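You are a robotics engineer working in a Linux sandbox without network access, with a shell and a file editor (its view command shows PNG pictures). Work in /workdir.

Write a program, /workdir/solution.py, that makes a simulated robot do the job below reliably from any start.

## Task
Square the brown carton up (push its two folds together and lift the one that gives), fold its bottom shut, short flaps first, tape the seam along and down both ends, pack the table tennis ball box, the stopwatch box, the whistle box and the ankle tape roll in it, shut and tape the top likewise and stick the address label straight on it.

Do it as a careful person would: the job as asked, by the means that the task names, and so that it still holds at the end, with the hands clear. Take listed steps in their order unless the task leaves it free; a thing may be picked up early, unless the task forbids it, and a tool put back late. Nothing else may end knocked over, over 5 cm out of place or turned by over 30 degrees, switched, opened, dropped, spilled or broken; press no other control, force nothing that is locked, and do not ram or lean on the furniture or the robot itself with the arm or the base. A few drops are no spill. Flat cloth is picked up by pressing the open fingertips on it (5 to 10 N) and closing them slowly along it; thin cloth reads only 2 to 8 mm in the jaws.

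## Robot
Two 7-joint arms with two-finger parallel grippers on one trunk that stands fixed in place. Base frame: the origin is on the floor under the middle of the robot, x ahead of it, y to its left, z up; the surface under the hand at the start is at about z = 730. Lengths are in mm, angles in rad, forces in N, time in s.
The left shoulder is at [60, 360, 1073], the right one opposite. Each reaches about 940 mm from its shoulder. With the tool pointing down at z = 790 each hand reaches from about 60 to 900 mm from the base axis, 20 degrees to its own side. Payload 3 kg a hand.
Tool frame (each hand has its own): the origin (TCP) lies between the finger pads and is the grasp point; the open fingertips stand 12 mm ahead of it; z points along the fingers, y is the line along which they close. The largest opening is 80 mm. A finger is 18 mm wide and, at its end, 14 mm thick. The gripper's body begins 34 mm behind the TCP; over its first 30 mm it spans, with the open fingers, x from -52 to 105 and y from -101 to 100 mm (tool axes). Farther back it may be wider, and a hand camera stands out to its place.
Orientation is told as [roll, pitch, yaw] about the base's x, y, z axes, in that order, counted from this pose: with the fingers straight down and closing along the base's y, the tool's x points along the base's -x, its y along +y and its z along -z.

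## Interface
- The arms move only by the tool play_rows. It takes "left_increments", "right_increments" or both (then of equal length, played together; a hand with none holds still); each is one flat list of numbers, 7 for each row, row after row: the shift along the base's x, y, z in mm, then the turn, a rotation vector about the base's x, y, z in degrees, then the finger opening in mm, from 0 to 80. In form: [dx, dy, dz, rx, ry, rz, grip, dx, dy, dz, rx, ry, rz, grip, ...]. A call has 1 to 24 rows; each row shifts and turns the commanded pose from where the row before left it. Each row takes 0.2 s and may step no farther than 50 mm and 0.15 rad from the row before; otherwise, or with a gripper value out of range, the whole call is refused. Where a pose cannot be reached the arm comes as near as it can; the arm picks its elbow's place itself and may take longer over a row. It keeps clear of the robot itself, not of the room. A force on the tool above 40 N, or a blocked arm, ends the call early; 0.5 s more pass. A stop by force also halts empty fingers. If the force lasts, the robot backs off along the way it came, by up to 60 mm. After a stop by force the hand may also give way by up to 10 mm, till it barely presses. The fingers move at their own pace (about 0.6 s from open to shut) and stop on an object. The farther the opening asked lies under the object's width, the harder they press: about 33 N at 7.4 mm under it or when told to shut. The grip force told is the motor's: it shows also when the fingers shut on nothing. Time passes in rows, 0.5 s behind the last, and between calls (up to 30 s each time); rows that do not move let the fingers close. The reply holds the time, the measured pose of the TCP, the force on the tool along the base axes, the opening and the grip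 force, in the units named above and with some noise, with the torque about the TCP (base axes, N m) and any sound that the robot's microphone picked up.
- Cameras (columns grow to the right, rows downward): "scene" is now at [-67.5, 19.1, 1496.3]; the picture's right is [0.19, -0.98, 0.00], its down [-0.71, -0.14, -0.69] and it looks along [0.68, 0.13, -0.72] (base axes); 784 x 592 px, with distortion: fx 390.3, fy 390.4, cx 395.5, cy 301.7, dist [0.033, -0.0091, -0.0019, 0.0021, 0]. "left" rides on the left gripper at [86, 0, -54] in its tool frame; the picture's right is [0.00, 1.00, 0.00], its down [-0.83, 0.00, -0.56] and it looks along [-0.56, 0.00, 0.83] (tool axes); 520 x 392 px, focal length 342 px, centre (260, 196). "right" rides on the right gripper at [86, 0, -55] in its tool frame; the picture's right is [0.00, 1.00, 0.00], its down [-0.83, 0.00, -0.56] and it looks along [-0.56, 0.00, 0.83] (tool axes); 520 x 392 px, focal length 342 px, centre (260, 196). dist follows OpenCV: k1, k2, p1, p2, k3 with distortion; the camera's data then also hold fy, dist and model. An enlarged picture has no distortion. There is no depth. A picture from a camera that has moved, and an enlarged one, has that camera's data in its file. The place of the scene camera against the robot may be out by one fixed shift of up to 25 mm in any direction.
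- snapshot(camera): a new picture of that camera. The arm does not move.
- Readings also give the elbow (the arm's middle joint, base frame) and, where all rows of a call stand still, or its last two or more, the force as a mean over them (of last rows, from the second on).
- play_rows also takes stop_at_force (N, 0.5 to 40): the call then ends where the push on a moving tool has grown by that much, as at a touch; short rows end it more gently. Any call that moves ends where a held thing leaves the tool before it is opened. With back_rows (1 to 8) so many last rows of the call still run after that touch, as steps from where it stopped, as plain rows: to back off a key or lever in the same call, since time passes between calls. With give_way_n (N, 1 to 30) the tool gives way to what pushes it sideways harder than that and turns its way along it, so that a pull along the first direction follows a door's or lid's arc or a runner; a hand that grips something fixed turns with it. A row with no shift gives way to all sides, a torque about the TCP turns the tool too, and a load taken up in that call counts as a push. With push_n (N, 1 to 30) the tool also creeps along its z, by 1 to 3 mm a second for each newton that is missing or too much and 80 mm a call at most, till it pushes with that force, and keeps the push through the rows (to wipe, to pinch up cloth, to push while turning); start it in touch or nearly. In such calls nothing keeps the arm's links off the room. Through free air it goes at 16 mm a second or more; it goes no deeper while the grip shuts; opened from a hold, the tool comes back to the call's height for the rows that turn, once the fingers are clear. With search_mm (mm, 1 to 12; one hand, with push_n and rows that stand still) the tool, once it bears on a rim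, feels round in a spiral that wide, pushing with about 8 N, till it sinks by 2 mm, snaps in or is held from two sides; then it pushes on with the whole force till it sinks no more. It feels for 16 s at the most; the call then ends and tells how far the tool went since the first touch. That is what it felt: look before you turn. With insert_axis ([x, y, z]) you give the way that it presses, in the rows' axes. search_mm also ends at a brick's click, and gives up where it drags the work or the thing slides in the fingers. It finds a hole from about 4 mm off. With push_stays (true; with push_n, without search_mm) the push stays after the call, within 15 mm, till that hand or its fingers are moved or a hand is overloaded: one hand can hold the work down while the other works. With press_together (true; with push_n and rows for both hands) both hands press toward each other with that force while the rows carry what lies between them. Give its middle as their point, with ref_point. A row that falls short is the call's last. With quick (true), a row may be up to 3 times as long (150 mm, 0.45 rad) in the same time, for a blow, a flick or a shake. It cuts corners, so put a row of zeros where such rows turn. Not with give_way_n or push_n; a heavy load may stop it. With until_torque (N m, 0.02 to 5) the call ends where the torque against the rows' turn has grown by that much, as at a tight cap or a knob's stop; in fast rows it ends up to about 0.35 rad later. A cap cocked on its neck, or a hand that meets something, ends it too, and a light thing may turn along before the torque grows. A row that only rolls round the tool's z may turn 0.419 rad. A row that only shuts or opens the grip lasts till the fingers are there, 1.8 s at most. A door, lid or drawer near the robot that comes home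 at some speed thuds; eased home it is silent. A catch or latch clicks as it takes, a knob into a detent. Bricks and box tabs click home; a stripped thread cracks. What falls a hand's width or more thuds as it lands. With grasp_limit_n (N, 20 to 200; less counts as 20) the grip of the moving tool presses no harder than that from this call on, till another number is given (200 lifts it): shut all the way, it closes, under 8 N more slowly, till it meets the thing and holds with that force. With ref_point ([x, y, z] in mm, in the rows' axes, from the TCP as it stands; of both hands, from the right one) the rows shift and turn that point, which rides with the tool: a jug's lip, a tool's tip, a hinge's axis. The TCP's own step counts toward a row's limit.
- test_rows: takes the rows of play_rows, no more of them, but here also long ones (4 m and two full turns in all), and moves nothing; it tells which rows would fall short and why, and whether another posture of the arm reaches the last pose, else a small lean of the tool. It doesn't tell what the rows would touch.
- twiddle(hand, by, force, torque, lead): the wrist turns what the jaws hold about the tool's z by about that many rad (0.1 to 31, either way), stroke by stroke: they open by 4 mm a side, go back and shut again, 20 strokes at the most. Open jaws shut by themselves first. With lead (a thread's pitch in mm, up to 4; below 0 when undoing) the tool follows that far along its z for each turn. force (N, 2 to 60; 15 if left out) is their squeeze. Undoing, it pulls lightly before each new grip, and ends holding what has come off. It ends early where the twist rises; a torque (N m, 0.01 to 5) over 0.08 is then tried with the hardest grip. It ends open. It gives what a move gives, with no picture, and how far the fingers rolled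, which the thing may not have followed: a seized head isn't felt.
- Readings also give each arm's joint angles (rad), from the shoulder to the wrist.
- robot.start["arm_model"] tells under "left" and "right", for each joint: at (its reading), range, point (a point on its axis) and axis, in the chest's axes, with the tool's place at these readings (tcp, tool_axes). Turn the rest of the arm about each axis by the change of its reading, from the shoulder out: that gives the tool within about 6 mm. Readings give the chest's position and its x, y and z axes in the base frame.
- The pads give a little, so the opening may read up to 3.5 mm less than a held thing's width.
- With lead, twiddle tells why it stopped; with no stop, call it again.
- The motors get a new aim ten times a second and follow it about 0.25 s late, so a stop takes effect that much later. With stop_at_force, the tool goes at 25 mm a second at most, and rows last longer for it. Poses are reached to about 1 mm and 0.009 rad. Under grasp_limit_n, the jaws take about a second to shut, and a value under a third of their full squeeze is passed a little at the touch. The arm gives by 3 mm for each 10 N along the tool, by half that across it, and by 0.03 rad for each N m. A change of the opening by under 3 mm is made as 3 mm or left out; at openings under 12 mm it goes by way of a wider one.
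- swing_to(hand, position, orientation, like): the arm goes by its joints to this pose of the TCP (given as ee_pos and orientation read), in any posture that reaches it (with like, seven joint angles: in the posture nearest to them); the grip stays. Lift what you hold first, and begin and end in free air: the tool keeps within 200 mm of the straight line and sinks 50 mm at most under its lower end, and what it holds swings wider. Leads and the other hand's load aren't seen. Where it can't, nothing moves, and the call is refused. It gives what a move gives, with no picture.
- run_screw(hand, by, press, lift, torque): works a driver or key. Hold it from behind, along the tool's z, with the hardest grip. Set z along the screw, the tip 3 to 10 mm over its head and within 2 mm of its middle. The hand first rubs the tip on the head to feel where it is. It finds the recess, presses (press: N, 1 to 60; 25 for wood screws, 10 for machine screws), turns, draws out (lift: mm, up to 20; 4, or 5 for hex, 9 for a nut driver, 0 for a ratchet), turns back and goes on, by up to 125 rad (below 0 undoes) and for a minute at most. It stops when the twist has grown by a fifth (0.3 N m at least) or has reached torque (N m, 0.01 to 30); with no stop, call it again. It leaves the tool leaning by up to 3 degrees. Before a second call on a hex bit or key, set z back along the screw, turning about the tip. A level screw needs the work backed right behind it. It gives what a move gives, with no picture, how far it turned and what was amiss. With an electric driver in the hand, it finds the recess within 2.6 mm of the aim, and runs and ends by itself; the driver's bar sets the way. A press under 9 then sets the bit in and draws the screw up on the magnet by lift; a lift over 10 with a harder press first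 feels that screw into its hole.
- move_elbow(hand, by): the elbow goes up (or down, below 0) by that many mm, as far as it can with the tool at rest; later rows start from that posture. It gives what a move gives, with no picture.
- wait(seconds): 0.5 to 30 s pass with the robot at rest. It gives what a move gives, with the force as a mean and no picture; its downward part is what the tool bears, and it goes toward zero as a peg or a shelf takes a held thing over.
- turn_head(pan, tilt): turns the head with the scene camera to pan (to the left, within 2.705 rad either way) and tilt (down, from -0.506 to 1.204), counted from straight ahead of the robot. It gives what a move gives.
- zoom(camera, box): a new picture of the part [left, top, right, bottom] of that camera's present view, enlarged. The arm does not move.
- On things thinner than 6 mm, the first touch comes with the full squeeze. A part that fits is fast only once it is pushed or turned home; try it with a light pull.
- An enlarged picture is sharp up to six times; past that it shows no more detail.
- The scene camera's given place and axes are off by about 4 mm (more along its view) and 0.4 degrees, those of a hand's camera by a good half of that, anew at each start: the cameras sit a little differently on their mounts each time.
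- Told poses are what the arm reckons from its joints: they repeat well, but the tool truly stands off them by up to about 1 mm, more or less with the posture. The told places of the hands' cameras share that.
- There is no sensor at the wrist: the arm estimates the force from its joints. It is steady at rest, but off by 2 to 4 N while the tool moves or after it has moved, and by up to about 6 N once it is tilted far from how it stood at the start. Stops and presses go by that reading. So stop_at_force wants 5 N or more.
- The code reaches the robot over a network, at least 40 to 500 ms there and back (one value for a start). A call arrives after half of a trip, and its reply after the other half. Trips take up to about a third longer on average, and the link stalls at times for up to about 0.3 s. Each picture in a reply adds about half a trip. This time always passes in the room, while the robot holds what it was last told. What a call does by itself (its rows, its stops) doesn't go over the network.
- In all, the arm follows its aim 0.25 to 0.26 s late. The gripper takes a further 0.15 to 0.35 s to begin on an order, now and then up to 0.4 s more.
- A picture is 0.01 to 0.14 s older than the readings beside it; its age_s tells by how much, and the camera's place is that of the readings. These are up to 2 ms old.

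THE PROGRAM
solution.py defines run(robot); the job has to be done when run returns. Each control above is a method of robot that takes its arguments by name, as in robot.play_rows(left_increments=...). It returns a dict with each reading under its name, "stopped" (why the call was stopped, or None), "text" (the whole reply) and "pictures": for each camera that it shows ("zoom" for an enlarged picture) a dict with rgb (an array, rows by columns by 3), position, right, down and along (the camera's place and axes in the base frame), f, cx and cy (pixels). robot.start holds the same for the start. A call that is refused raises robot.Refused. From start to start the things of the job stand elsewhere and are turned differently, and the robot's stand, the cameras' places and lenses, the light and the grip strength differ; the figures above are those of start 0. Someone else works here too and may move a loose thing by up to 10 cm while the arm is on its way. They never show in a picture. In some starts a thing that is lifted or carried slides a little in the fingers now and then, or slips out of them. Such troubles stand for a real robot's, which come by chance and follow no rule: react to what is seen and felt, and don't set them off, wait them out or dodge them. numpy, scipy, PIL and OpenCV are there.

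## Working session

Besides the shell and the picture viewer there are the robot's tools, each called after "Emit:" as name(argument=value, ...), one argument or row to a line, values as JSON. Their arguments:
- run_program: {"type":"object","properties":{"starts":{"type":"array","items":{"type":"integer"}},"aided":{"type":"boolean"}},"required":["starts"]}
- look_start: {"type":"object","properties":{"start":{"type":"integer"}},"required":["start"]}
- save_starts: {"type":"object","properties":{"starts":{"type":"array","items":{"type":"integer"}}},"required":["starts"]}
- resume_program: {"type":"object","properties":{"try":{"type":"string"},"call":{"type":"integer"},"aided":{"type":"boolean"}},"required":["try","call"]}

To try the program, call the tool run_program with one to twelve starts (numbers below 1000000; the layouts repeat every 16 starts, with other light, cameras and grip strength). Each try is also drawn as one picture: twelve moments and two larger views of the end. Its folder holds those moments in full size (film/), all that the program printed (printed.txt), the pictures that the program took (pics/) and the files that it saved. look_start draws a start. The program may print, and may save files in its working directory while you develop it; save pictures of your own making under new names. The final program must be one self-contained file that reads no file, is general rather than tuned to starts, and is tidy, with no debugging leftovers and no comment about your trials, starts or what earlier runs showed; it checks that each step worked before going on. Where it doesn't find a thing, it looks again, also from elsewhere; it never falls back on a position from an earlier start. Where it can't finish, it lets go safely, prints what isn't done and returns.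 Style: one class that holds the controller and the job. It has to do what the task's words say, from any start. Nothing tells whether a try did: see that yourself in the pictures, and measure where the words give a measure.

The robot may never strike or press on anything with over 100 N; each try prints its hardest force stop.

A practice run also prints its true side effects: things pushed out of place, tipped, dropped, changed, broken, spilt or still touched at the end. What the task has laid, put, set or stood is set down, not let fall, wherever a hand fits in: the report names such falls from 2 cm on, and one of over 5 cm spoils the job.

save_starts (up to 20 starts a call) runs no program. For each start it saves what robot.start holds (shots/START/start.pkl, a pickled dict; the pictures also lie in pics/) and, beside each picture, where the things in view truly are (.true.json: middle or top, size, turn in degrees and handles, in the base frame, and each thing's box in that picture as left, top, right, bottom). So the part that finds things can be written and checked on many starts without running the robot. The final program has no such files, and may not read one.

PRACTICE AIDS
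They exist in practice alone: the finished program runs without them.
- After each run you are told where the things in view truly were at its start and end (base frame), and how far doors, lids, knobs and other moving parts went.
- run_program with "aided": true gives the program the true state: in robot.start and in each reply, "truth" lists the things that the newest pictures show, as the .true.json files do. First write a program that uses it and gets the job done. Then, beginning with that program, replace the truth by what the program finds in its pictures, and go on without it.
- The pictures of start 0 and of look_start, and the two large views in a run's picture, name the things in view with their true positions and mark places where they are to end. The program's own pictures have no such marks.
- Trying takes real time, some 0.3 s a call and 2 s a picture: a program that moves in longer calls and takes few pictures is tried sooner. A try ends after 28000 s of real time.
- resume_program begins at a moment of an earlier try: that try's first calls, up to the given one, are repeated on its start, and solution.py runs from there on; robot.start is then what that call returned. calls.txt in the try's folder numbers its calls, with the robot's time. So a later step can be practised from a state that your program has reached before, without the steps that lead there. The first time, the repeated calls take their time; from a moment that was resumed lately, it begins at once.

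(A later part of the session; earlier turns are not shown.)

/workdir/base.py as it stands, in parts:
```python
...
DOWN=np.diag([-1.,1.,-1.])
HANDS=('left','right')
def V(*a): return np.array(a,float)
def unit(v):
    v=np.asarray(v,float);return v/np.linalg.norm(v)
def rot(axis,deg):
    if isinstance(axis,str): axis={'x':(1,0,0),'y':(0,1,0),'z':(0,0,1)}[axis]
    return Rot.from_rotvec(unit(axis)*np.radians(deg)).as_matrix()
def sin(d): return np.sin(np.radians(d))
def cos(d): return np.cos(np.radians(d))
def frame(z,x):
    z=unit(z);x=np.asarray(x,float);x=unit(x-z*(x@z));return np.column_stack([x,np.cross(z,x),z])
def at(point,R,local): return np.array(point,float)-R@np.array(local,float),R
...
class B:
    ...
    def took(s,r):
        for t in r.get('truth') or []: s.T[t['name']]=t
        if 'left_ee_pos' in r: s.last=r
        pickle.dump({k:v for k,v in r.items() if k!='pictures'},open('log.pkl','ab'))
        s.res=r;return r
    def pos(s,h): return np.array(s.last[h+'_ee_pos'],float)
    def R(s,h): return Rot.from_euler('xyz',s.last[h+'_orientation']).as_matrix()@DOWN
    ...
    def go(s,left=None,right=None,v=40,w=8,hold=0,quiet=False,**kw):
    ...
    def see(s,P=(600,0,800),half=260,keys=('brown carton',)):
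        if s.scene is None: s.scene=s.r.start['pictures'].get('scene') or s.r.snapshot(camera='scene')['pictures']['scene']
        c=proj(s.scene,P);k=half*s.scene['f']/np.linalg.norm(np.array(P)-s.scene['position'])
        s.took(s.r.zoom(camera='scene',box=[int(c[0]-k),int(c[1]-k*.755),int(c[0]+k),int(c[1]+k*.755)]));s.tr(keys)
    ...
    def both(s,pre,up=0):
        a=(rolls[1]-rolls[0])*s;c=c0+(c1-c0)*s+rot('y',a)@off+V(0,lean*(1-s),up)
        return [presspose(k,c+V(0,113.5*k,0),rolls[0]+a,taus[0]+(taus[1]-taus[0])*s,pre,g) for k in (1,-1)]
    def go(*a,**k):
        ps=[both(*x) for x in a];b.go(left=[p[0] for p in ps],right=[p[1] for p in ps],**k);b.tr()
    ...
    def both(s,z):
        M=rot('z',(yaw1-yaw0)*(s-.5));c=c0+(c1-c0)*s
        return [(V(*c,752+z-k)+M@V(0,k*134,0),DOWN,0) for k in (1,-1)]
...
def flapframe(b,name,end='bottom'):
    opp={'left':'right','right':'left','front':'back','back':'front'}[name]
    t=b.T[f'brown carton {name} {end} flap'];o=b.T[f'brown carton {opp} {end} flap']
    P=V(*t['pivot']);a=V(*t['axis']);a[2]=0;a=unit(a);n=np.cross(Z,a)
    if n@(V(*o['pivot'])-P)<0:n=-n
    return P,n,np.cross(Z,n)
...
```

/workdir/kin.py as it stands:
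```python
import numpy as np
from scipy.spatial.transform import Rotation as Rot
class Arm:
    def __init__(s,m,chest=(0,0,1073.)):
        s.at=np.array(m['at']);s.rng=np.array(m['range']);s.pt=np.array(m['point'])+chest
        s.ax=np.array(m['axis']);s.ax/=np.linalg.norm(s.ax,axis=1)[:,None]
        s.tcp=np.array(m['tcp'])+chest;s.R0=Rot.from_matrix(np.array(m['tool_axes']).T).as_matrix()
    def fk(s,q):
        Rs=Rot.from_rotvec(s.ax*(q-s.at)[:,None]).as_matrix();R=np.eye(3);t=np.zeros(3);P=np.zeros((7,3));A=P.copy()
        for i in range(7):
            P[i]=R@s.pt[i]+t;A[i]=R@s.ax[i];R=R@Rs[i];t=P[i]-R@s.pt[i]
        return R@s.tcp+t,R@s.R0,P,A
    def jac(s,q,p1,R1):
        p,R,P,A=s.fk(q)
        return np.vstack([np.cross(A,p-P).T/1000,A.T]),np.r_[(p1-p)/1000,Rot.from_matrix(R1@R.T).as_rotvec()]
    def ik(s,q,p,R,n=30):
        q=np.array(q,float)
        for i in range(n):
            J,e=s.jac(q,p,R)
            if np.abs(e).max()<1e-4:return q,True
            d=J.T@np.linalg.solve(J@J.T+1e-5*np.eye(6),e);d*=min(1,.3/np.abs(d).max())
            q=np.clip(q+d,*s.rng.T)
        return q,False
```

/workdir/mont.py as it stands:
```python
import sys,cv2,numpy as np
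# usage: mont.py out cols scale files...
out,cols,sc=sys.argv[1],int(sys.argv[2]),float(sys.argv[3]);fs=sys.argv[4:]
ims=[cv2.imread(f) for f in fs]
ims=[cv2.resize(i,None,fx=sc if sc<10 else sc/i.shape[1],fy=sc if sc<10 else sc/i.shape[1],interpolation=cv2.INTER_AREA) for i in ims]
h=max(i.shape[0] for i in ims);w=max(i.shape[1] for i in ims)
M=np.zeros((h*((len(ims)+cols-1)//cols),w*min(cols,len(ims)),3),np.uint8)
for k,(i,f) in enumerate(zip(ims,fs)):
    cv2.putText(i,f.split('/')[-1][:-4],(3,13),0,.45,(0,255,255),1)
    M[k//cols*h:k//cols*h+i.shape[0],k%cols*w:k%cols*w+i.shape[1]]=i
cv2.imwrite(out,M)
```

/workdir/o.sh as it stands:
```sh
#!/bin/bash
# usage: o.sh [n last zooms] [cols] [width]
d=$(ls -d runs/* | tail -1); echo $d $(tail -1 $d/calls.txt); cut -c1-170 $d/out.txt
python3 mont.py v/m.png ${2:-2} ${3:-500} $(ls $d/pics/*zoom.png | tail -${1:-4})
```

View /workdir/v/m.png

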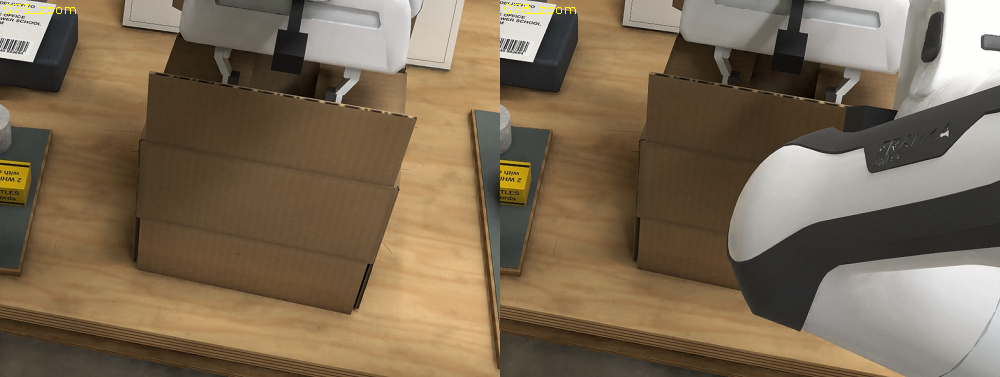

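```bash
cd /workdir
cat > ktest.py <<'EOF'
import pickle,numpy as np,builtins
from base import *
print=builtins.print
from kin import Arm
st=pickle.load(open('shots/1/start.pkl','rb'))
A={h:Arm(st['arm_model'][h]) for h in HANDS}
Q0={'left':[-0.19,-0.445,0.044,2.688,0.023,0.899,-0.166],'right':[0.19,-0.445,-0.044,2.688,-0.023,0.899,0.166]}
def path(h,poses,q=None,show=True):
    a=A[h];q=np.array(Q0[h] if q is None else q);p0,R0,_,_=a.fk(q)
    for p,R,*_ in poses:
        rv=Rot.from_matrix(R@R0.T).as_rotvec();n=int(max(np.linalg.norm(p-p0)/20,np.linalg.norm(rv)/.07))+1;ok=True
        for i in range(1,n+1):
            q,o=a.ik(q,p0+(p-p0)*i/n,Rot.from_rotvec(rv*i/n).as_matrix()@R0);ok&=o
        p0,R0=p,R
        if show: print(h,p.round(0),ok,q.round(2),'elbow',a.fk(q)[2][3].round(0))
    return q
if __name__=='__main__':
    for h in HANDS: print(A[h].rng.T)
    for h,k in(('left',1),('right',-1)):
      for X in(540,620):
        for yaw in (90,70):
            path(h,[(V(X,-20,900),rot('z',k*yaw)@rot('y',15)@DOWN)])
    def gun(P,e,yaw=0):
        u=V(cos(e),0,-sin(e));R=rot('z',yaw)@frame([0,1,0],-u);return at(P,R,[-183,-34,0])
    for X in (540,620):
      for z in (915,835):
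        path('right',[(V(620,-350,769),DOWN),(V(620,-350,1000),DOWN),gun(V(X+125,-20,z-50),75),gun(V(X+110,-20,z+12),45),gun(V(X-110,-20,z+12),45),gun(V(X-125,-20,z-50),30),gun(V(X-125,-20,z-50),60)])
EOF
python3 ktest.py
```

```text
[[-2.86234 -1.72788 -2.86234  0.10472 -2.86234 -0.57596 -3.64774]
 [ 2.86234  1.72788  2.86234  3.03687  2.86234  3.12414  2.07694]]
[[-2.86234 -1.72788 -2.86234  0.10472 -2.86234 -0.57596 -3.64774]
 [ 2.86234  1.72788  2.86234  3.03687  2.86234  3.12414  2.07694]]
left [540. -20. 900.] False [0.25 0.4  0.4  2.1  0.12 0.52 2.08] elbow [ 238.  282. 1335.]
left [540. -20. 900.] True [0.21 0.43 0.43 2.04 0.13 0.65 1.72] elbow [ 247.  284. 1330.]
left [620. -20. 900.] True [0.27 0.55 0.32 1.83 0.1  0.65 2.03] elbow [ 277.  272. 1300.]
left [620. -20. 900.] True [0.25 0.59 0.34 1.75 0.1  0.78 1.68] elbow [ 286.  274. 1292.]
right [540. -20. 900.] True [0.4  0.32 0.19 2.18 0.32 0.53 1.88] elbow [ 215. -277. 1348.]
right [540. -20. 900.] True [0.39 0.34 0.19 2.11 0.32 0.66 1.54] elbow [ 223. -276. 1343.]
right [620. -20. 900.] True [0.41 0.48 0.11 1.9  0.3  0.65 1.85] elbow [ 257. -264. 1315.]
right [620. -20. 900.] True [0.39 0.51 0.12 1.83 0.29 0.79 1.51] elbow [ 266. -265. 1308.]
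right [ 620. -350.  769.] True [ 0.1   0.58 -0.07  2.15  0.09  0.42 -0.05] elbow [ 301. -342. 1293.]
right [ 620. -350. 1000.] True [ 0.13  0.12 -0.12  2.12  0.02  0.91  0.01] elbow [ 178. -354. 1377.]
right [ 650.  -20. 1051.] True [0.07 0.46 0.2  1.89 1.69 1.33 0.51] elbow [ 271. -328. 1320.]
right [ 545.  -20. 1080.] True [ 0.08  0.15  0.23  2.26  1.78  1.34 -0.07] elbow [ 184. -331. 1374.]
right [ 325.  -20. 1080.] True [ 0.22 -0.46  0.33  2.89  2.07  1.35 -0.11] elbow [ -15. -349. 1391.]
right [274. -20. 986.] True [ 0.22 -0.23  0.42  2.99  2.19  1.43 -0.7 ] elbow [  54. -327. 1398.]
right [ 353.  -20. 1040.] True [ 0.17 -0.24  0.32  2.81  2.02  1.38  0.01] elbow [  57. -334. 1399.]
right [ 620. -350.  769.] True [ 0.1   0.58 -0.07  2.15  0.09  0.42 -0.05] elbow [ 301. -342. 1293.]
right [ 620. -350. 1000.] True [ 0.13  0.12 -0.12  2.12  0.02  0.91  0.01] elbow [ 178. -354. 1377.]
right [650. -20. 971.] True [0.03 0.62 0.25 1.86 1.67 1.31 0.39] elbow [ 308. -332. 1284.]
right [ 545.  -20. 1000.] True [ 0.02  0.33  0.29  2.24  1.77  1.33 -0.23] elbow [ 235. -333. 1347.]
right [ 325.  -20. 1000.] True [ 0.11 -0.17  0.41  2.87  2.08  1.42 -0.38] elbow [  78. -325. 1397.]
right [274. -20. 906.] True [ 0.12  0.19  0.43  2.89  2.1   1.46 -1.02] elbow [ 189. -310. 1369.]
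right [353. -20. 960.] True [ 0.06  0.06  0.4   2.76  2.    1.41 -0.24] elbow [ 154. -322. 1384.]
right [ 620. -350.  769.] True [ 0.1   0.58 -0.07  2.15  0.09  0.42 -0.05] elbow [ 301. -342. 1293.]
right [ 620. -350. 1000.] True [ 0.13  0.12 -0.12  2.12  0.02  0.91  0.01] elbow [ 178. -354. 1377.]
right [ 730.  -20. 1051.] True [0.03 0.68 0.25 1.55 1.59 1.3  0.64] elbow [ 320. -332. 1269.]
right [ 625.  -20. 1080.] True [-0.    0.35  0.29  1.98  1.69  1.31  0.01] elbow [ 243. -337. 1343.]
right [ 405.  -20. 1080.] True [ 0.05 -0.22  0.37  2.67  1.94  1.38 -0.13] elbow [  64. -330. 1398.]
right [354. -20. 986.] True [ 0.06 -0.04  0.41  2.78  2.01  1.41 -0.69] elbow [ 122. -323. 1392.]
right [ 433.  -20. 1040.] True [ 0.02 -0.03  0.37  2.59  1.9   1.37  0.03] elbow [ 127. -329. 1391.]
right [ 620. -350.  769.] True [ 0.1   0.58 -0.07  2.15  0.09  0.42 -0.05] elbow [ 301. -342. 1293.]
right [ 620. -350. 1000.] True [ 0.13  0.12 -0.12  2.12  0.02  0.91  0.01] elbow [ 178. -354. 1377.]
right [730. -20. 971.] True [0.   0.82 0.29 1.52 1.56 1.28 0.54] elbow [ 346. -336. 1229.]
right [ 625.  -20. 1000.] True [-0.05  0.51  0.34  1.97  1.67  1.28 -0.13] elbow [ 283. -343. 1311.]
right [ 405.  -20. 1000.] True [-0.05  0.03  0.46  2.65  1.93  1.38 -0.36] elbow [ 144. -328. 1387.]
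right [354. -20. 906.] True [-0.02  0.3   0.44  2.69  1.96  1.39 -0.93] elbow [ 224. -328. 1354.]
right [433. -20. 960.] True [-0.07  0.22  0.44  2.54  1.88  1.35 -0.18] elbow [ 205. -335. 1365.]
```

```bash
cd /workdir && cat >> base.py <<'EOF'
def centre(b,end='bottom'):
    b.see();W={k:V(*b.T['brown carton'+k]['centre']) for k in (' left wall',' right wall')}
    P,Q=W.values();u=unit((P-Q)*[1,1,0])*np.sign((P-Q)@V(1,.5,0))
    return (P+Q)/2+Z*47,np.column_stack([np.cross(u,Z),u,Z])
HOME={'left':(V(450,330,1080),[-0.1,-0.45,0.15,2.5,0.05,1.1,0]),'right':(V(450,-330,1080),[-0.1,-0.45,0.15,2.5,0.05,1.1,0])}
def home(b,h):
    b.took(b.r.swing_to(hand=h,position=list(HOME[h][0]),orientation=[0,0,0],like=HOME[h][1]));b.cmd[h]=(HOME[h][0],DOWN)
    print('home',h,b.pos(h),b.last[h+'_joint angles'])
def shut(b):
    # M: x across (toward right), y along the seam (far), z up
    for k in (-1,1):
        c,M=centre(b);R=M@rot('y',-15)@rot('z',180)@DOWN
        def arc(f,r=80,pre=3,e=0): return (*at(c+M@V(-12,k*(110-r*sin(f)-e),r*cos(f)-pre),R,[-9,0,12]),0)
        if k<0:b.go(left=(c+V(-50,100,190),DOWN,0),quiet=True)
        b.go(left=[arc(0,150),arc(0,88)])
        b.go(left=[arc(f,pre=3-f/20) for f in range(0,91,5)]+[arc(f,67,-1.5,13) for f in range(95,131,5)],v=10);b.see()
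        b.go(left=[arc(f,67,-1.5,13) for f in (120,110,100)]+[arc(90,85,-20),arc(90,100,-120)],v=20)
    c,M=centre(b);R=M@rot('y',-20)@rot('z',180)@DOWN
    b.go(left=[(*at(c+M@V(-15,0,90),R,[-9,0,12]),80)],hold=2,quiet=True)
    b.go(left=[at(c+M@V(-15,0,0),R,[-9,0,12])],v=10);b.see()
    RR=M@frame([-1,0,-.8],[0,0,1])
    def push(f,r=66,d=4,up=0): return (*at(c+M@V(80-r*sin(f)+d*cos(f),-55,4+r*cos(f)+d*sin(f)+up),RR,[9 if f<39 else -9,0,12]),0)
    b.go(right=[push(0,75,60,60),push(0,75,12)])
    b.go(right=[push(f,75 if f<39 else 57) for f in range(0,56,5)],v=10);b.see()
    b.go(left=[at(c+M@V(-25,0,130),R,[-9,0,12])],v=20);b.see()
    b.go(left=[(c+M@V(-110,0,160),M@rot('z',90)@DOWN,0)])
    b.go(right=[push(f,57) for f in range(60,93,4)],v=10);b.see()
    b.go(right=[push(f,57) for f in range(80,30,-10)]+[push(0,75,60,60)],v=20);home(b,'right')
    c,M=centre(b);R=M@DOWN
    def arc(f,r=80,pre=3): return at(c+M@V(-81+r*sin(f),0,4+r*cos(f)-pre),R,[-3,0,12])
    b.go(left=[arc(0,130),arc(0,88)])
    b.go(left=[arc(f,pre=3-f/20) for f in range(0,91,5)],v=10);b.see()
    b.go(left=[arc(f,pre=-3) for f in range(80,30,-10)]+[arc(40,pre=-70)],v=20);b.see()
EOF
cat base.py > solution.py; cat >> solution.py <<'EOF'
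def run(robot):
    b=B(robot);b.see()
    b.go(left=[(V(520,160,1100),),(V(550,150,1100),DOWN,40)],right=[(V(690,-200,1100),),(V(550,-330,1100),DOWN,0)])
    home(b,'left');home(b,'right')
    P,n,a=flapframe(b,'left');c,M=centre(b);R=frame(-Z,-a);G=P-n*1.8+Z*68
    b.go(left=[(G+Z*50,R,40),(G,R)]);b.go(left=(G,R,0),grasp_limit_n=20,hold=3);b.see()
    yaw=-15-np.degrees(np.arctan2(M[1,1],M[0,1]));c1=V(600,-20,c[2])
    def turn(s,up): T=rot('z',yaw*s);return c+(c1-c)*s+T@(G-c)+Z*up,T@R
    b.go(left=[turn(s,6) for s in np.linspace(0,1,16)],v=20);b.see()
    b.go(left=[turn(1,0),(*turn(1,0),30)],hold=3);b.go(left=turn(1,60));b.see()
    shut(b)
EOF
```

```text
(no output)
```

Emit:
resume_program(
  try="013_start1",
  call=28,
  aided=true,
)

```text
start 1: the program crashed; ended at 107 s after 34 calls; force stops 0; side effects: parcel left bottom is still touched; parcel back bottom is still touched; parcel right bottom is still touched; picture: runs/017_start1/film.png
truly, at the start (base frame, mm): brown carton middle [658.0, 55.0, 732.0], turned -90.0 degrees; table tennis ball box middle [514.0, 314.0, 761.0], turned 95.0 degrees; brown carton inside top [613.0, 55.0, 813.0], turned -90.0 degrees; stopwatch box middle [590.0, 366.0, 755.0], turned 95.0 degrees; whistle box middle [595.0, 256.0, 754.0], turned 95.0 degrees; ankle tape roll middle [666.0, 293.0, 759.0], turned 95.0 degrees; address label middle [797.0, 295.0, 805.0], turned -90.0 degrees; gear board middle [589.0, 321.0, 735.0], turned 95.0 degrees; brown carton back bottom flap middle [567.0, -105.0, 741.0], turned to 0.0 degrees (shut 90.0, open 0.0); brown carton right bottom flap middle [571.0, -135.0, 735.0], turned to -0.0 degrees (shut 90.0, open 0.0); brown carton back wall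 middle [658.0, -105.0, 741.0], turned to 178.0 degrees (shut 90.0, open 0.0); brown carton front bottom flap middle [567.0, 55.0, 732.0], turned to 0.0 degrees (shut 90.0, open 0.0); brown carton left bottom flap middle [571.0, 85.0, 738.0], turned to 0.0 degrees (shut 90.0, open 0.0); brown carton back top flap middle [749.0, -105.0, 741.0], turned to 0.0 degrees (shut 90.0, open 0.0); brown carton left wall middle [658.0, 85.0, 738.0], turned to 2.0 degrees (shut 90.0, open 0.0); red tape gun middle [661.0, -335.0, 769.0], turned 0.0 degrees
truly, at the end (base frame, mm): brown carton middle [602.0, 41.0, 861.0], turned 173.0 degrees; brown carton inside top [592.0, -40.0, 906.0], turned 173.0 degrees; brown carton back bottom flap middle [585.0, -113.0, 952.0], turned to 12.4 degrees (shut 90.0, open 0.0); brown carton left bottom flap middle [664.0, -50.0, 908.0], turned to 90.4 degrees (shut 90.0, open 0.0); brown carton right bottom flap middle [523.0, -31.0, 908.0], turned to 90.8 degrees (shut 90.0, open 0.0); brown carton front bottom flap middle [603.0, 42.0, 953.0], turned to -1.4 degrees (shut 90.0, open 0.0); brown carton back wall middle [584.0, -122.0, 861.0], turned to 89.4 degrees (shut 90.0, open 0.0); brown carton left wall middle [704.0, -54.0, 861.0], turned to 90.6 degrees (shut 90.0, open 0.0); brown carton right wall middle [482.0, -27.0, 861.0], turned to 90.6 degrees (shut 90.0, open 0.0); brown carton back top flap middle [584.0, -122.0, 770.0], turned to -0.5 degrees (shut 90.0, open 0.0); brown carton front top flap middle [602.0, 38.0, 770.0], turned to 4.1 degrees (shut 90.0, open 0.0); brown carton left top flap middle [704.0, -55.0, 774.0], turned to 0.0 degrees (shut 90.0, open 0.0); brown carton right top flap middle [482.0, -27.0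, 774.0], turned to -0.0 degrees (shut 90.0, open 0.0); red tape gun middle [661.0, -335.0, 769.0], turned 0.0 degrees; tape gun board middle [668.0, -340.0, 735.0], turned -90.0 degrees; carton leaflet middle [1018.0, -25.0, 863.0], turned -90.0 degrees
truly, parts that move: brown carton back bottom flap turns from 90 (shut) to 0 (open) degrees: 0 at the start, -3.6 to 12.4 on the way, 12.4 at the end; brown carton right bottom flap turns from 90 (shut) to 0 (open) degrees: -0 at the start, -0 to 127.3 on the way, 90.8 at the end; brown carton back wall turns from 90 (shut) to 0 (open) degrees: 178 at the start, 84.8 to 178 on the way, 89.4 at the end; brown carton front bottom flap turns from 90 (shut) to 0 (open) degrees: 0 at the start, -3.2 to 0 on the way, -1.4 at the end; brown carton left bottom flap turns from 90 (shut) to 0 (open) degrees: 0 at the start, -1.5 to 125.3 on the way, 90.4 at the end; brown carton back top flap turns from 90 (shut) to 0 (open) degrees: 0 at the start, -0.5 to 1.6 on the way, -0.5 at the end; brown carton left wall turns from 90 (shut) to 0 (open) degrees: 2 at the start, 2 to 95.2 on the way, 90.6 at the end; brown carton right wall turns from 90 (shut) to 0 (open) degrees: 95.2 at the start, 77.4 to 95.2 on the way, 90.6 at the end
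Traceback (most recent call last):
  File "solution.py", line 188, in run
    shut(b)
    ~~~~^^^
  File "solution.py", line 168, in shut
    b.go(right=[push(f,75 if f<39 else 57) for f in range(0,56,5)],v=10);b.see()
    ~~~~^^^^^^^^^^^^^^^^^^^^^^^^^^^^^^^^^^^^^^^^^^^^^^^^^^^^^^^^^^^^^^^^
  File "solution.py", line 65, in go
    if 'stop_at_force' not in kw: s.see();raise Exception('stopped')
                                          ^^^^^^^^^^^^^^^^^^^^^^^^^^
Exception: stopped
```

```bash
cd /workdir && ./o.sh 8 4 320
```

```text
runs/017_start1 62 107.0 s zoom
   T 44.2 C@[523, -22, 861]y-94.0t90 bB=0 bT=0 bW=85 fB=0 fT=0 lB=0 lT=0 lW=95 rB=-0 rT=-0 rW=95
L [ 550.  150. 1100.] e [ 0.1  0.3 -0.5] 0.2 F [-0.7, -1.1, 2.1] w 40.0 ey 324 [-0.2 -0.1  0.6  2.1  0.   1.1  0.4]
R [ 550. -330. 1100.] e [ 0.   0.1 -0.4] 0.3 F [2.1, -0.7, -1.6] w 0.0 ey -275 [-1.  -0.3  0.9  2.2  0.3  1.2 -0.2]
home left [ 449.8  330.6 1079.8] [-0.082, -0.496, 0.147, 2.539, 0.079, 1.093, 0.012]
home right [ 449.7 -329.8 1080.3] [-0.077, -0.497, 0.141, 2.541, 0.077, 1.093, 0.01]
   T 52.1 C@[523, -22, 861]y-94.0t90 bB=0 fB=0 lB=0 lW=95 rB=-0 rT=-0 rW=95
L [614.  93. 976.] e [-0.7 -1.1 -0.4] 0.2 F [-0.4, -1.8, 0.9] w 40.0 ey 312 [ 0.1  0.3  0.4  1.9 -0.1  0.9  0.6]
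L [614.  93. 976.] e [-0.6 -0.9 -0.6] 0.2 F [-0.6, -1.3, 1.0] w 3.4 ey 312 [ 0.1  0.3  0.4  1.9 -0.1  0.9  0.6]
   T 58.6 C@[525, -22, 861]y-94.0t90 bB=0 bT=0 bW=85 fB=0 fT=0 lB=-0 lT=0 lW=95 rB=-0 rW=95
L [710. -49. 982.] e [-0.2 -0.6 -0.2] 0.3 F [-0.5, -2.6, -0.3] w 3.4
   T 62.6 C@[612, 25, 865]y-177.0t90 bB=0 bW=102 fB=0 fT=0 lB=-2 lT=0 lW=78 rB=-0 rW=78
L [710. -49. 976.] e [ 0.1 -0.3 -0.3] 0.3 F [-2.4, -3.8, 1.5] w 30.5 ey 245 [ 0.3  0.9  0.5  1.  -0.4  1.3 -1. ]
L [ 710.  -49. 1036.] e [-0.4 -0.2 -0.4] 0.3 F [-0.9, -0.9, -1.7] w 30.5 ey 238 [ 0.3  0.9  0.6  0.9 -0.4  1.4 -1. ]
   T 65.9 C@[612, 26, 861]y-177.0t90 bB=0 bW=103 fB=0 fT=0 lB=0 lT=0 lW=77 rB=-0 rW=77
   T 65.9 C@[612, 26, 861]y-177.0t90 bB=0 bW=103 fB=0 fT=0 lB=0 lT=0 lW=77 rB=-0 rW=77
L [ 488.  -55. 1007.] e [ 0.2 -0.8  0.1] 0.1 F [-0.3, -0.3, 1.9] w 0.0 ey 131 [ 2.   0.7 -1.5  2.   1.1  1.1  1.7]
L [553. -51. 880.] e [ 0.3 -1.3  1.3] 0.5 F [3.8, -0.8, 4.2] w 0.0
   T 82.2 C@[601, 24, 861]y177.0t90 bB=-4 bT=2 bW=92 fB=0 fT=1 lB=0 lT=0 lW=88 rB=127 rT=-0 rW=88
L [ 588.  -50. 1042.] e [-0.1 -1.8  0.3] 0.1 F [-0.6, -2.4, 0.2] w 0.0
   T 85.2 C@[601, 23, 861]y177.0t90 bB=-1 bT=1 bW=91 fB=0 fT=1 lB=0 lT=0 lW=89 rB=66 rT=-0 rW=89
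L [ 705.  -57. 1007.] e [-0.2 -1.8  0.7] 0.2 F [-2.9, -3.6, 1.3] w 0.0 ey 129 [ 1.1  1.  -1.1  1.2  1.1  1.4  1.6]
L [641. -54. 880.] e [-0.2 -1.7  2.2] 0.3 F [-2.5, -1.6, 6.4] w 0.0
   T 93.9 C@[607, 23, 861]y177.0t90 bB=-2 bT=1 bW=92 fB=-0 fT=1 lB=125 lT=0 lW=88 rB=88 rT=-0 rW=88
L [ 605.  -52. 1042.] e [ 0.2 -1.4  0.5] 0.3 F [-1.5, -2.4, 0.2] w 0.0
   T 97.0 C@[598, 23, 861]y178.0t90 bB=-2 bT=1 bW=92 fB=-0 fT=1 lB=65 lT=0 lW=88 rB=66 rT=-0 rW=88
L [594. -48. 922.] e [ 0.1 -1.7  2.1] 0.3 F [-0.4, -1.6, 5.2] w 79.8
   T 100.8 C@[598, 24, 861]y178.0t90 bB=-2 bT=1 bW=92 fB=-3 fT=2 lB=90 lT=0 lW=88 rB=90 rT=-0 rW=88
R [ 535. -164.  987.] e [-0.2 -0.3  0.3] 0.1 F [1.0, -0.3, -0.2] w 0.0 ey -346 [-0.   0.   0.2  2.4  1.2  1.   0.9]
   ! right hand out of reach, approached as far as the arm can: row 8 (row 8: the arm would meet the other arm; short by 6.0 mm and 0.0 rad)
   T 106.9 C@[602, 41, 861]y173.0t90 bB=12 bT=-0 bW=89 fB=-1 fT=4 lB=90 lT=0 lW=91 rB=91 rT=-0 rW=91
```

View /workdir/v/m.png

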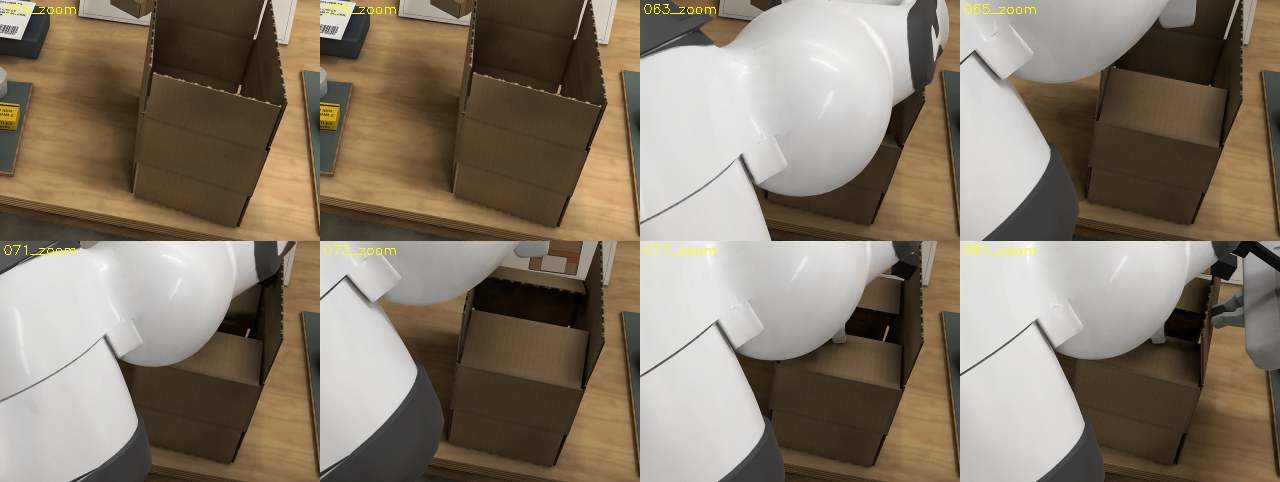

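```bash
cd /workdir && cat > k2.py <<'EOF'
from ktest import *
for yaw in (-25,-35):
  M=rot('z',yaw)
  def gun(c,d,z,e):
        u=V(cos(e),0,-sin(e));R=M@frame([0,1,0],-u);return at(c+M@V(d,0,z),R,[-183,-34,0])
  for X in (490,620):
      path('left',[(V(X,-20,0)+M@V(d,0,z),M@rot('z',90)@rot('y',15)@DOWN) for d,z in((-110,1000),(-50,800))])
      for z in (915,):
        c=V(X,-20,z)
        q=path('right',[(V(620,-350,769),DOWN),(V(620,-350,1000),DOWN)],show=False)
        path('right',[gun(c,125,-50,75),gun(c,-110,12,45),gun(c,-125,-50,35)],q)
EOF
python3 k2.py
python3 - <<'EOF'
import json,glob
for s in range(16):
    T={t['name']:t for f in glob.glob(f'/workdir/shots/{s}/pics/*.true.json') for t in (lambda j:j if isinstance(j,list) else j['things'])(json.load(open(f)))}
    g=lambda n:(T[n]['centre'][:2],T[n]['yaw']) if n in T else None
    print(s,g('carton leaflet'),g('tape gun board'),g('gear board'),g('address label'))
EOF
```

```text
left [ 390.   26. 1000.] True [ 0.03 -0.21  0.69  2.47  0.53  0.84  1.49] elbow [  55.  308. 1395.]
left [445.   1. 800.] True [0.16 0.5  0.52 2.33 0.05 0.32 1.7 ] elbow [ 265.  286. 1316.]
right [ 590.  -67. 1051.] True [0.17 0.12 0.13 2.36 2.18 1.13 0.26] elbow [ 175. -329. 1377.]
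right [ 295.   71. 1080.] False [ 0.56 -0.42  0.52  2.78  2.86  0.86 -0.5 ] elbow [ -15. -358. 1391.]
right [259.  88. 998.] False [ 1.22 -0.13 -0.06  2.84  2.86  1.14 -0.98] elbow [  79. -324. 1397.]
left [ 520.   26. 1000.] True [0.05 0.15 0.53 2.12 0.24 0.87 1.55] elbow [ 174.  313. 1375.]
left [575.   1. 800.] True [0.18 0.68 0.4  1.93 0.03 0.55 1.61] elbow [ 309.  282. 1270.]
right [ 720.  -67. 1051.] True [0.05 0.43 0.22 1.91 2.03 1.04 0.39] elbow [ 265. -332. 1326.]
right [ 425.   71. 1080.] True [ 0.3  -0.14  0.48  2.55  2.69  0.92 -0.43] elbow [  75. -315. 1396.]
right [389.  88. 998.] True [ 0.32  0.06  0.53  2.6   2.82  1.09 -0.84] elbow [ 131. -292. 1385.]
left [ 400.   43. 1000.] True [ 0.04 -0.19  0.63  2.44  0.48  0.9   1.31] elbow [  64.  311. 1396.]
left [449.   9. 800.] True [0.16 0.5  0.5  2.31 0.08 0.39 1.5 ] elbow [ 265.  286. 1317.]
right [ 580.  -83. 1051.] True [0.21 0.04 0.12 2.45 2.4  1.05 0.16] elbow [ 150. -331. 1386.]
right [ 314.  104. 1080.] False [ 0.59 -0.29  0.53  2.68  2.86  0.85 -0.76] elbow [  19. -337. 1396.]
right [281. 126. 998.] False [ 1.   -0.03  0.23  2.74  2.86  1.16 -1.07] elbow [  84. -289. 1391.]
left [ 530.   43. 1000.] True [0.05 0.17 0.49 2.08 0.23 0.95 1.36] elbow [ 182.  315. 1373.]
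left [579.   9. 800.] True [0.19 0.69 0.38 1.89 0.03 0.63 1.42] elbow [ 311.  282. 1267.]
right [ 710.  -83. 1051.] True [0.08 0.35 0.2  2.02 2.25 0.96 0.26] elbow [ 243. -329. 1342.]
right [ 444.  104. 1080.] False [ 0.39 -0.04  0.47  2.42  2.86  0.83 -0.67] elbow [ 103. -302. 1392.]
right [411. 126. 998.] False [ 0.15  0.2   0.78  2.47  2.86  1.04 -1.07] elbow [ 169. -285. 1371.]
0 None None ([535.0, 347.0], 3.0) ([732.0, 255.0], -88.0)
1 None None ([589.0, 321.0], 95.0) ([797.0, 295.0], -90.0)
2 None None ([543.0, 349.0], -175.0) ([735.0, 213.0], -68.0)
3 None None ([539.0, 322.0], -86.0) ([736.0, 272.0], -108.0)
4 None None ([399.0, 401.0], 85.0) ([589.0, 260.0], -70.0)
5 None None None ([747.0, 245.0], -90.0)
6 None None ([552.0, 356.0], -99.0) ([759.0, 338.0], -110.0)
7 None None ([443.0, 300.0], -95.0) ([671.0, 261.0], -90.0)
8 None None ([569.0, 260.0], -83.0) ([748.0, 200.0], -92.0)
9 None None ([543.0, 256.0], -91.0) ([716.0, 197.0], -89.0)
10 None None ([603.0, 392.0], -4.0) ([797.0, 303.0], -68.0)
11 None None ([491.0, 303.0], -91.0) ([699.0, 309.0], -107.0)
12 None None ([658.0, 260.0], -90.0) ([842.0, 263.0], -96.0)
13 None None ([549.0, 228.0], -86.0) ([745.0, 231.0], -104.0)
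14 None None None ([771.0, 297.0], -66.0)
15 ([800.0, -68.0], -93.0) None ([390.0, 288.0], -90.0) ([608.0, 295.0], -75.0)
```

```bash
cd /workdir
python3 - <<'EOF'
s=open('base.py').read()
s=s[:s.index("def centre(b")]
s+='''
def centre(b):
    b.see();P,Q=[V(*b.T['brown carton'+k]['centre']) for k in (' left wall',' right wall')]
    u=unit((P-Q)*[1,1,0])*np.sign((P-Q)@V(1,.5,0))
    return (P+Q)/2+Z*47,np.column_stack([u,np.cross(Z,u),Z])
HOME={'left':(V(450,330,1080),[-0.1,-0.45,0.15,2.5,0.05,1.1,0]),'right':(V(450,-330,1080),[-0.1,-0.45,0.15,2.5,0.05,1.1,0])}
def home(b,h):
    b.took(b.r.swing_to(hand=h,position=list(HOME[h][0]),orientation=[0,0,0],like=HOME[h][1]));b.cmd[h]=(HOME[h][0],DOWN)
def upright(az): return rot('z',az-180)@DOWN
def turn(b,c1,yaw1=15):
    c,M=centre(b);yaw0=np.degrees(np.arctan2(M[1,0],M[0,0]))
    sh=(V(*b.T['brown carton']['centre'])-c)@M[:,0]
    def both(s,up,g):
        T=rot('z',yaw0+(yaw1-yaw0)*s);o=c+(V(*c1,c[2])-c)*s
        return [(o+T@V(k*(70+sh*(1-s)),k*81.8,72+up),T@upright(90-90*k),g) for k in (1,-1)]
    def go(ps,**k): b.go(left=[p[0] for p in ps],right=[p[1] for p in ps],**k)
    go([both(0,70,36),both(0,0,36)]);go([both(0,0,0)],hold=3,grasp_limit_n=20,quiet=True)
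    go([both(s,5,0) for s in np.linspace(0,1,12)]+[both(1,0,0)],v=21)
    go([both(1,0,24)],hold=2,quiet=True);go([both(1,70,24)],quiet=True);b.see()
def shut(b):
    home(b,'left')
    for k in (-1,1):
        c,M=centre(b);R=M@rot('x',15)@upright(90)
        def arc(f,r=80,pre=3,e=0): return (*at(c+M@V(k*(110-r*sin(f)-e),-12,r*cos(f)-pre),R,[-9,0,12]),0)
        b.go(right=[arc(0,150),arc(0,88)])
        b.go(right=[arc(f,pre=3-f/20) for f in range(0,91,5)]+[arc(f,67,-1.5,13) for f in range(95,131,5)],v=10);b.see()
        b.go(right=[arc(f,67,-1.5,13) for f in (120,110,100)]+[arc(90,85,-20),arc(90,100,-120)],v=20,quiet=True)
    c,M=centre(b);R=M@rot('x',20)@upright(90)
    b.go(right=[(*at(c+M@V(0,-15,90),R,[-9,0,12]),80)],hold=2,quiet=True)
    b.go(right=[at(c+M@V(0,-15,0),R,[-9,0,12])],v=10);c,M=centre(b)
    RL=M@rot('x',-10)@upright(90)
    def arc(f,r=80,pre=3): return (*at(c+M@V(-92,81.5-r*sin(f),4+r*cos(f)-pre),RL,[0,47,12]),80)
    b.go(left=[arc(0,140),arc(0,88)])
    b.go(left=[arc(f,pre=3-f/20) for f in range(0,51,5)],v=10);b.see()
    b.go(right=[at(c+M@V(10,-25,130),R,[-9,0,12]),(c+M@V(40,-130,170),R,0)],v=20);b.see()
    b.go(left=[arc(f,pre=3-f/20) for f in range(55,96,5)],v=10);b.see()
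    b.go(left=[arc(f,pre=-3) for f in range(80,30,-10)]+[arc(30,pre=-70)],v=20);home(b,'left');home(b,'right')
    c,M=centre(b);R=M@upright(-90)
    def arc(f,r=80,pre=3): return at(c+M@V(0,-81.5+r*sin(f),4+r*cos(f)-pre),R,[0,0,12])
    b.go(right=[arc(0,130),arc(0,88)])
    b.go(right=[arc(f,pre=3-f/20) for f in range(0,96,5)],v=10);b.see()
    b.go(right=[arc(f,pre=-3) for f in range(80,30,-10)]+[arc(30,pre=-70)],v=20);home(b,'right');b.see()
'''
open('base.py','w').write(s)
EOF
cat base.py > solution.py; cat >> solution.py <<'EOF'
def run(robot):
    b=B(robot)
    turn(b,(600,-20))
    shut(b)
EOF
head -34 runs/017_start1/calls.txt | tail -7
```

```text
28 44.2 s zoom
29 44.5 s snapshot
30 44.7 s zoom
31 48.3 s play_rows
32 49.9 s swing_to
33 52.1 s swing_to
34 52.2 s zoom
```

Emit:
resume_program(
  try="017_start1",
  call=33,
  aided=true,
)

```text
start 1: the program crashed; ended at 104 s after 28 calls; force stops 0; side effects: parcel left bottom is still touched; parcel back bottom is still touched; parcel right bottom is still touched; parcel front bottom is still touched; picture: runs/018_start1/film.png
truly, at the start (base frame, mm): brown carton middle [658.0, 55.0, 732.0], turned -90.0 degrees; table tennis ball box middle [514.0, 314.0, 761.0], turned 95.0 degrees; brown carton inside top [613.0, 55.0, 813.0], turned -90.0 degrees; stopwatch box middle [590.0, 366.0, 755.0], turned 95.0 degrees; whistle box middle [595.0, 256.0, 754.0], turned 95.0 degrees; ankle tape roll middle [666.0, 293.0, 759.0], turned 95.0 degrees; address label middle [797.0, 295.0, 805.0], turned -90.0 degrees; gear board middle [589.0, 321.0, 735.0], turned 95.0 degrees; brown carton back bottom flap middle [567.0, -105.0, 741.0], turned to 0.0 degrees (shut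 90.0, open 0.0); brown carton right bottom flap middle [571.0, -135.0, 735.0], turned to -0.0 degrees (shut 90.0, open 0.0); brown carton back wall middle [658.0, -105.0, 741.0], turned to 178.0 degrees (shut 90.0, open 0.0); brown carton front bottom flap middle [567.0, 55.0, 732.0], turned to 0.0 degrees (shut 90.0, open 0.0); brown carton left bottom flap middle [571.0, 85.0, 738.0], turned to 0.0 degrees (shut 90.0, open 0.0); brown carton back top flap middle [749.0, -105.0, 741.0], turned to 0.0 degrees (shut 90.0, open 0.0); brown carton left wall middle [658.0, 85.0, 738.0], turned to 2.0 degrees (shut 90.0, open 0.0); red tape gun middle [661.0, -335.0, 769.0], turned 0.0 degrees
truly, at the end (base frame, mm): brown carton middle [576.0, 55.0, 861.0], turned -166.0 degrees; table tennis ball box middle [514.0, 314.0, 761.0], turned 95.0 degrees; brown carton inside top [596.0, -24.0, 906.0], turned -166.0 degrees; stopwatch box middle [590.0, 366.0, 755.0], turned 95.0 degrees; whistle box middle [595.0, 256.0, 754.0], turned 95.0 degrees; ankle tape roll middle [666.0, 293.0, 759.0], turned 95.0 degrees; address label middle [797.0, 295.0, 805.0], turned -90.0 degrees; brown carton right bottom flap middle [524.0, -44.0, 908.0], turned to 90.8 degrees (shut 90.0, open 0.0); brown carton left bottom flap middle [661.0, -6.0, 908.0], turned to 90.6 degrees (shut 90.0, open 0.0); brown carton back bottom flap middle [610.0, -108.0, 953.0], turned to -3.4 degrees (shut 90.0, open 0.0); brown carton front bottom flap middle [578.0, 48.0, 952.0], turned to 10.9 degrees (shut 90.0, open 0.0); brown carton back wall middle [609.0, -105.0, 861.0], turned to 92.4 degrees (shut 90.0, open 0.0); brown carton right wall middle [484.0, -52.0, 861.0], turned to 87.6 degrees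 (shut 90.0, open 0.0); brown carton back top flap middle [609.0, -103.0, 770.0], turned to 2.5 degrees (shut 90.0, open 0.0); brown carton front top flap middle [576.0, 55.0, 770.0], turned to 0.4 degrees (shut 90.0, open 0.0); brown carton right top flap middle [484.0, -52.0, 774.0], turned to 0.0 degrees (shut 90.0, open 0.0)
truly, parts that move: brown carton back bottom flap turns from 90 (shut) to 0 (open) degrees: 0 at the start, -3.6 to 0.2 on the way, -3.4 at the end; brown carton right bottom flap turns from 90 (shut) to 0 (open) degrees: -0 at the start, -0 to 126.7 on the way, 90.8 at the end; brown carton back wall turns from 90 (shut) to 0 (open) degrees: 178 at the start, 84.8 to 178 on the way, 92.4 at the end; brown carton front bottom flap turns from 90 (shut) to 0 (open) degrees: 0 at the start, -1.5 to 10.9 on the way, 10.9 at the end; brown carton left bottom flap turns from 90 (shut) to 0 (open) degrees: 0 at the start, 0 to 126.3 on the way, 90.6 at the end; brown carton back top flap turns from 90 (shut) to 0 (open) degrees: 0 at the start, -0.3 to 2.5 on the way, 2.5 at the end; brown carton left wall turns from 90 (shut) to 0 (open) degrees: 2 at the start, 2 to 95.2 on the way, 87.6 at the end; brown carton right wall turns from 90 (shut) to 0 (open) degrees: 95.2 at the start, 87.6 to 95.2 on the way, 87.6 at the end
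Traceback (most recent call last):
  File "solution.py", line 187, in run
    shut(b)
    ~~~~^^^
  File "solution.py", line 175, in shut
    b.go(left=[arc(f,pre=3-f/20) for f in range(0,51,5)],v=10);b.see()
    ~~~~^^^^^^^^^^^^^^^^^^^^^^^^^^^^^^^^^^^^^^^^^^^^^^^^^^^^^^
  File "solution.py", line 65, in go
    if 'stop_at_force' not in kw: s.see();raise Exception('stopped')
                                          ^^^^^^^^^^^^^^^^^^^^^^^^^^
Exception: stopped
```

```bash
cd /workdir && ./o.sh 12 4 320 | sed 's/ [bfrl]T=-\?[012]\b//g; s/ [br]W=[0-9]*//g'
```

```text
runs/018_start1 61 103.8 s zoom
   T 52.1 C@[523, -22, 861]y-94.0t90 bB=0 fB=0 lB=0 lW=95 rB=-0
L [529.  48. 980.] e [ 0.6  0.  -0.1] 0.4 F [0.3, -1.2, 2.8] w 36.1 ey 300 [ 0.3  0.2  0.3  2.1 -0.1  0.9 -1. ]
R [682. -89. 980.] e [-0.6  0.6  0.4] 0.3 F [0.7, 0.2, 0.2] w 36.1 ey -299 [ 0.2  0.5  0.3  1.6 -0.2  1.  -1. ]
L [646.  77. 980.] e [ 0.3  0.3 -0.3] 0.3 F [-0.7, -1.9, 1.6] w 3.4 ey 306 [ 0.1  0.4  0.4  1.8 -0.2  1.  -2.3]
R [ 554. -117.  980.] e [-1.  -0.5  0. ] 0.2 F [1.2, -0.8, 0.1] w 3.4 ey -314 [ 0.3  0.1  0.2  2.2 -0.   0.9  0.2]
   T 65.4 C@[579, 59, 861]y-165.0t90 bB=0 fB=0 lB=0 lW=88 rB=-0
   T 69.6 C@[579, 59, 861]y-165.0t90 bB=0 fB=0 lB=0 lW=88 rB=-0
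R [ 493.  -56. 1007.] e [-0.7 -0.2  0.7] 0.4 F [0.7, 0.4, 0.2] w 0.0 ey -318 [ 0.3 -0.   0.3  2.3  0.4  0.8  1.6]
R [556. -39. 880.] e [-0.2 -0.5  1.6] 0.1 F [3.0, 1.4, 2.9] w 0.0
   T 79.9 C@[573, 59, 861]y-165.0t90 bB=-2 fB=0 lW=89 rB=127
   T 82.9 C@[573, 59, 861]y-165.0t90 bB=-2 fB=0 lB=0 lW=89 rB=65
R [7.010e+02 1.000e+00 1.007e+03] e [-0.4 -1.   0.2] 0.3 F [1.3, -0.1, 0.2] w 0.0 ey -266 [0.3 0.6 0.2 1.4 0.2 1.1 1.7]
R [639. -15. 880.] e [-0.9 -0.7  1.7] 0.3 F [-2.4, -1.4, 3.3] w 0.0
   T 91.6 C@[577, 59, 861]y-165.0t90 bB=-1 fB=-1 lB=126 lW=88 rB=89
   T 94.6 C@[575, 58, 861]y-166.0t90 bB=-1 fB=-2 lB=66 lW=88 rB=65
R [594. -32. 922.] e [-0.8 -0.4  2.5] 0.2 F [0.5, -0.6, 4.0] w 79.5
   T 98.6 C@[576, 56, 861]y-166.0t90 bB=-4 fB=-1 lB=90 lW=88 rB=90
L [ 437.   24. 1009.] e [-1.   0.4  0.7] 0.1 F [-0.1, -3.4, 2.7] w 79.8 ey 320 [ 0.4 -0.1  0.3  2.4  0.2  0.7 -0.8]
   ! left hand out of reach, approached as far as the arm can: row 5 (row 5: the arm would meet the other arm; short by 7.0 mm and 0.0 rad)
   T 103.6 C@[576, 55, 861]y-166.0t90 bB=-4 fB=11 lB=91 lW=88 rB=91
```

View /workdir/v/m.png

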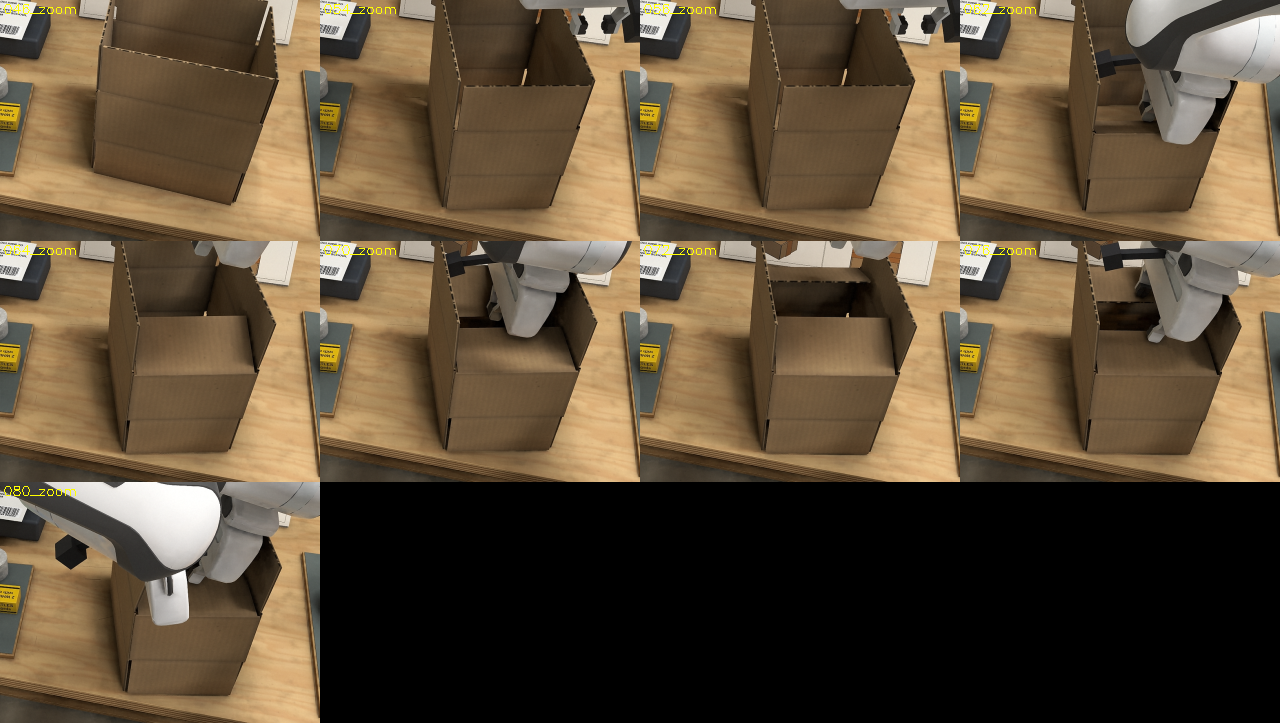

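```bash
cd /workdir && cat >> base.py <<'EOF'
def probe(b,h,poses):
    p0,R0=b.cmd[h];rows=[]
    for p,R,*g in poses:
        rows+=[*(p-p0),*np.degrees(Rot.from_matrix(R@R0.T).as_rotvec()),g[0] if g else b.g[h]];p0,R0=p,R
    return b.r.test_rows(**{h+'_increments':[float(x) for x in rows]})['text']
np.set_printoptions(suppress=True)
EOF
cat base.py > solution.py; cat >> solution.py <<'EOF'
def run(robot):
    b=B(robot);c,M=centre(b)
    for out,back,yaw in ((10,0,0),(30,0,0),(10,15,0),(10,30,0),(25,15,0),(25,30,0),(10,15,-30),(10,15,30),(10,15,60),(0,20,90),(20,20,90)):
        RL=M@rot('x',-out)@rot('y',-back)@upright(90+yaw)
        def arc(f,r=80,pre=3): return (*at(c+M@V(-92,81.5-r*sin(f),4+r*cos(f)-pre),RL,[0,47*(yaw<45),12]),80*(yaw<45))
        print(out,back,yaw,probe(b,'left',[arc(-30,140)]+[arc(f) for f in range(0,91,10)])[:260].replace('\n','|'))
EOF
```

```text
(no output)
```

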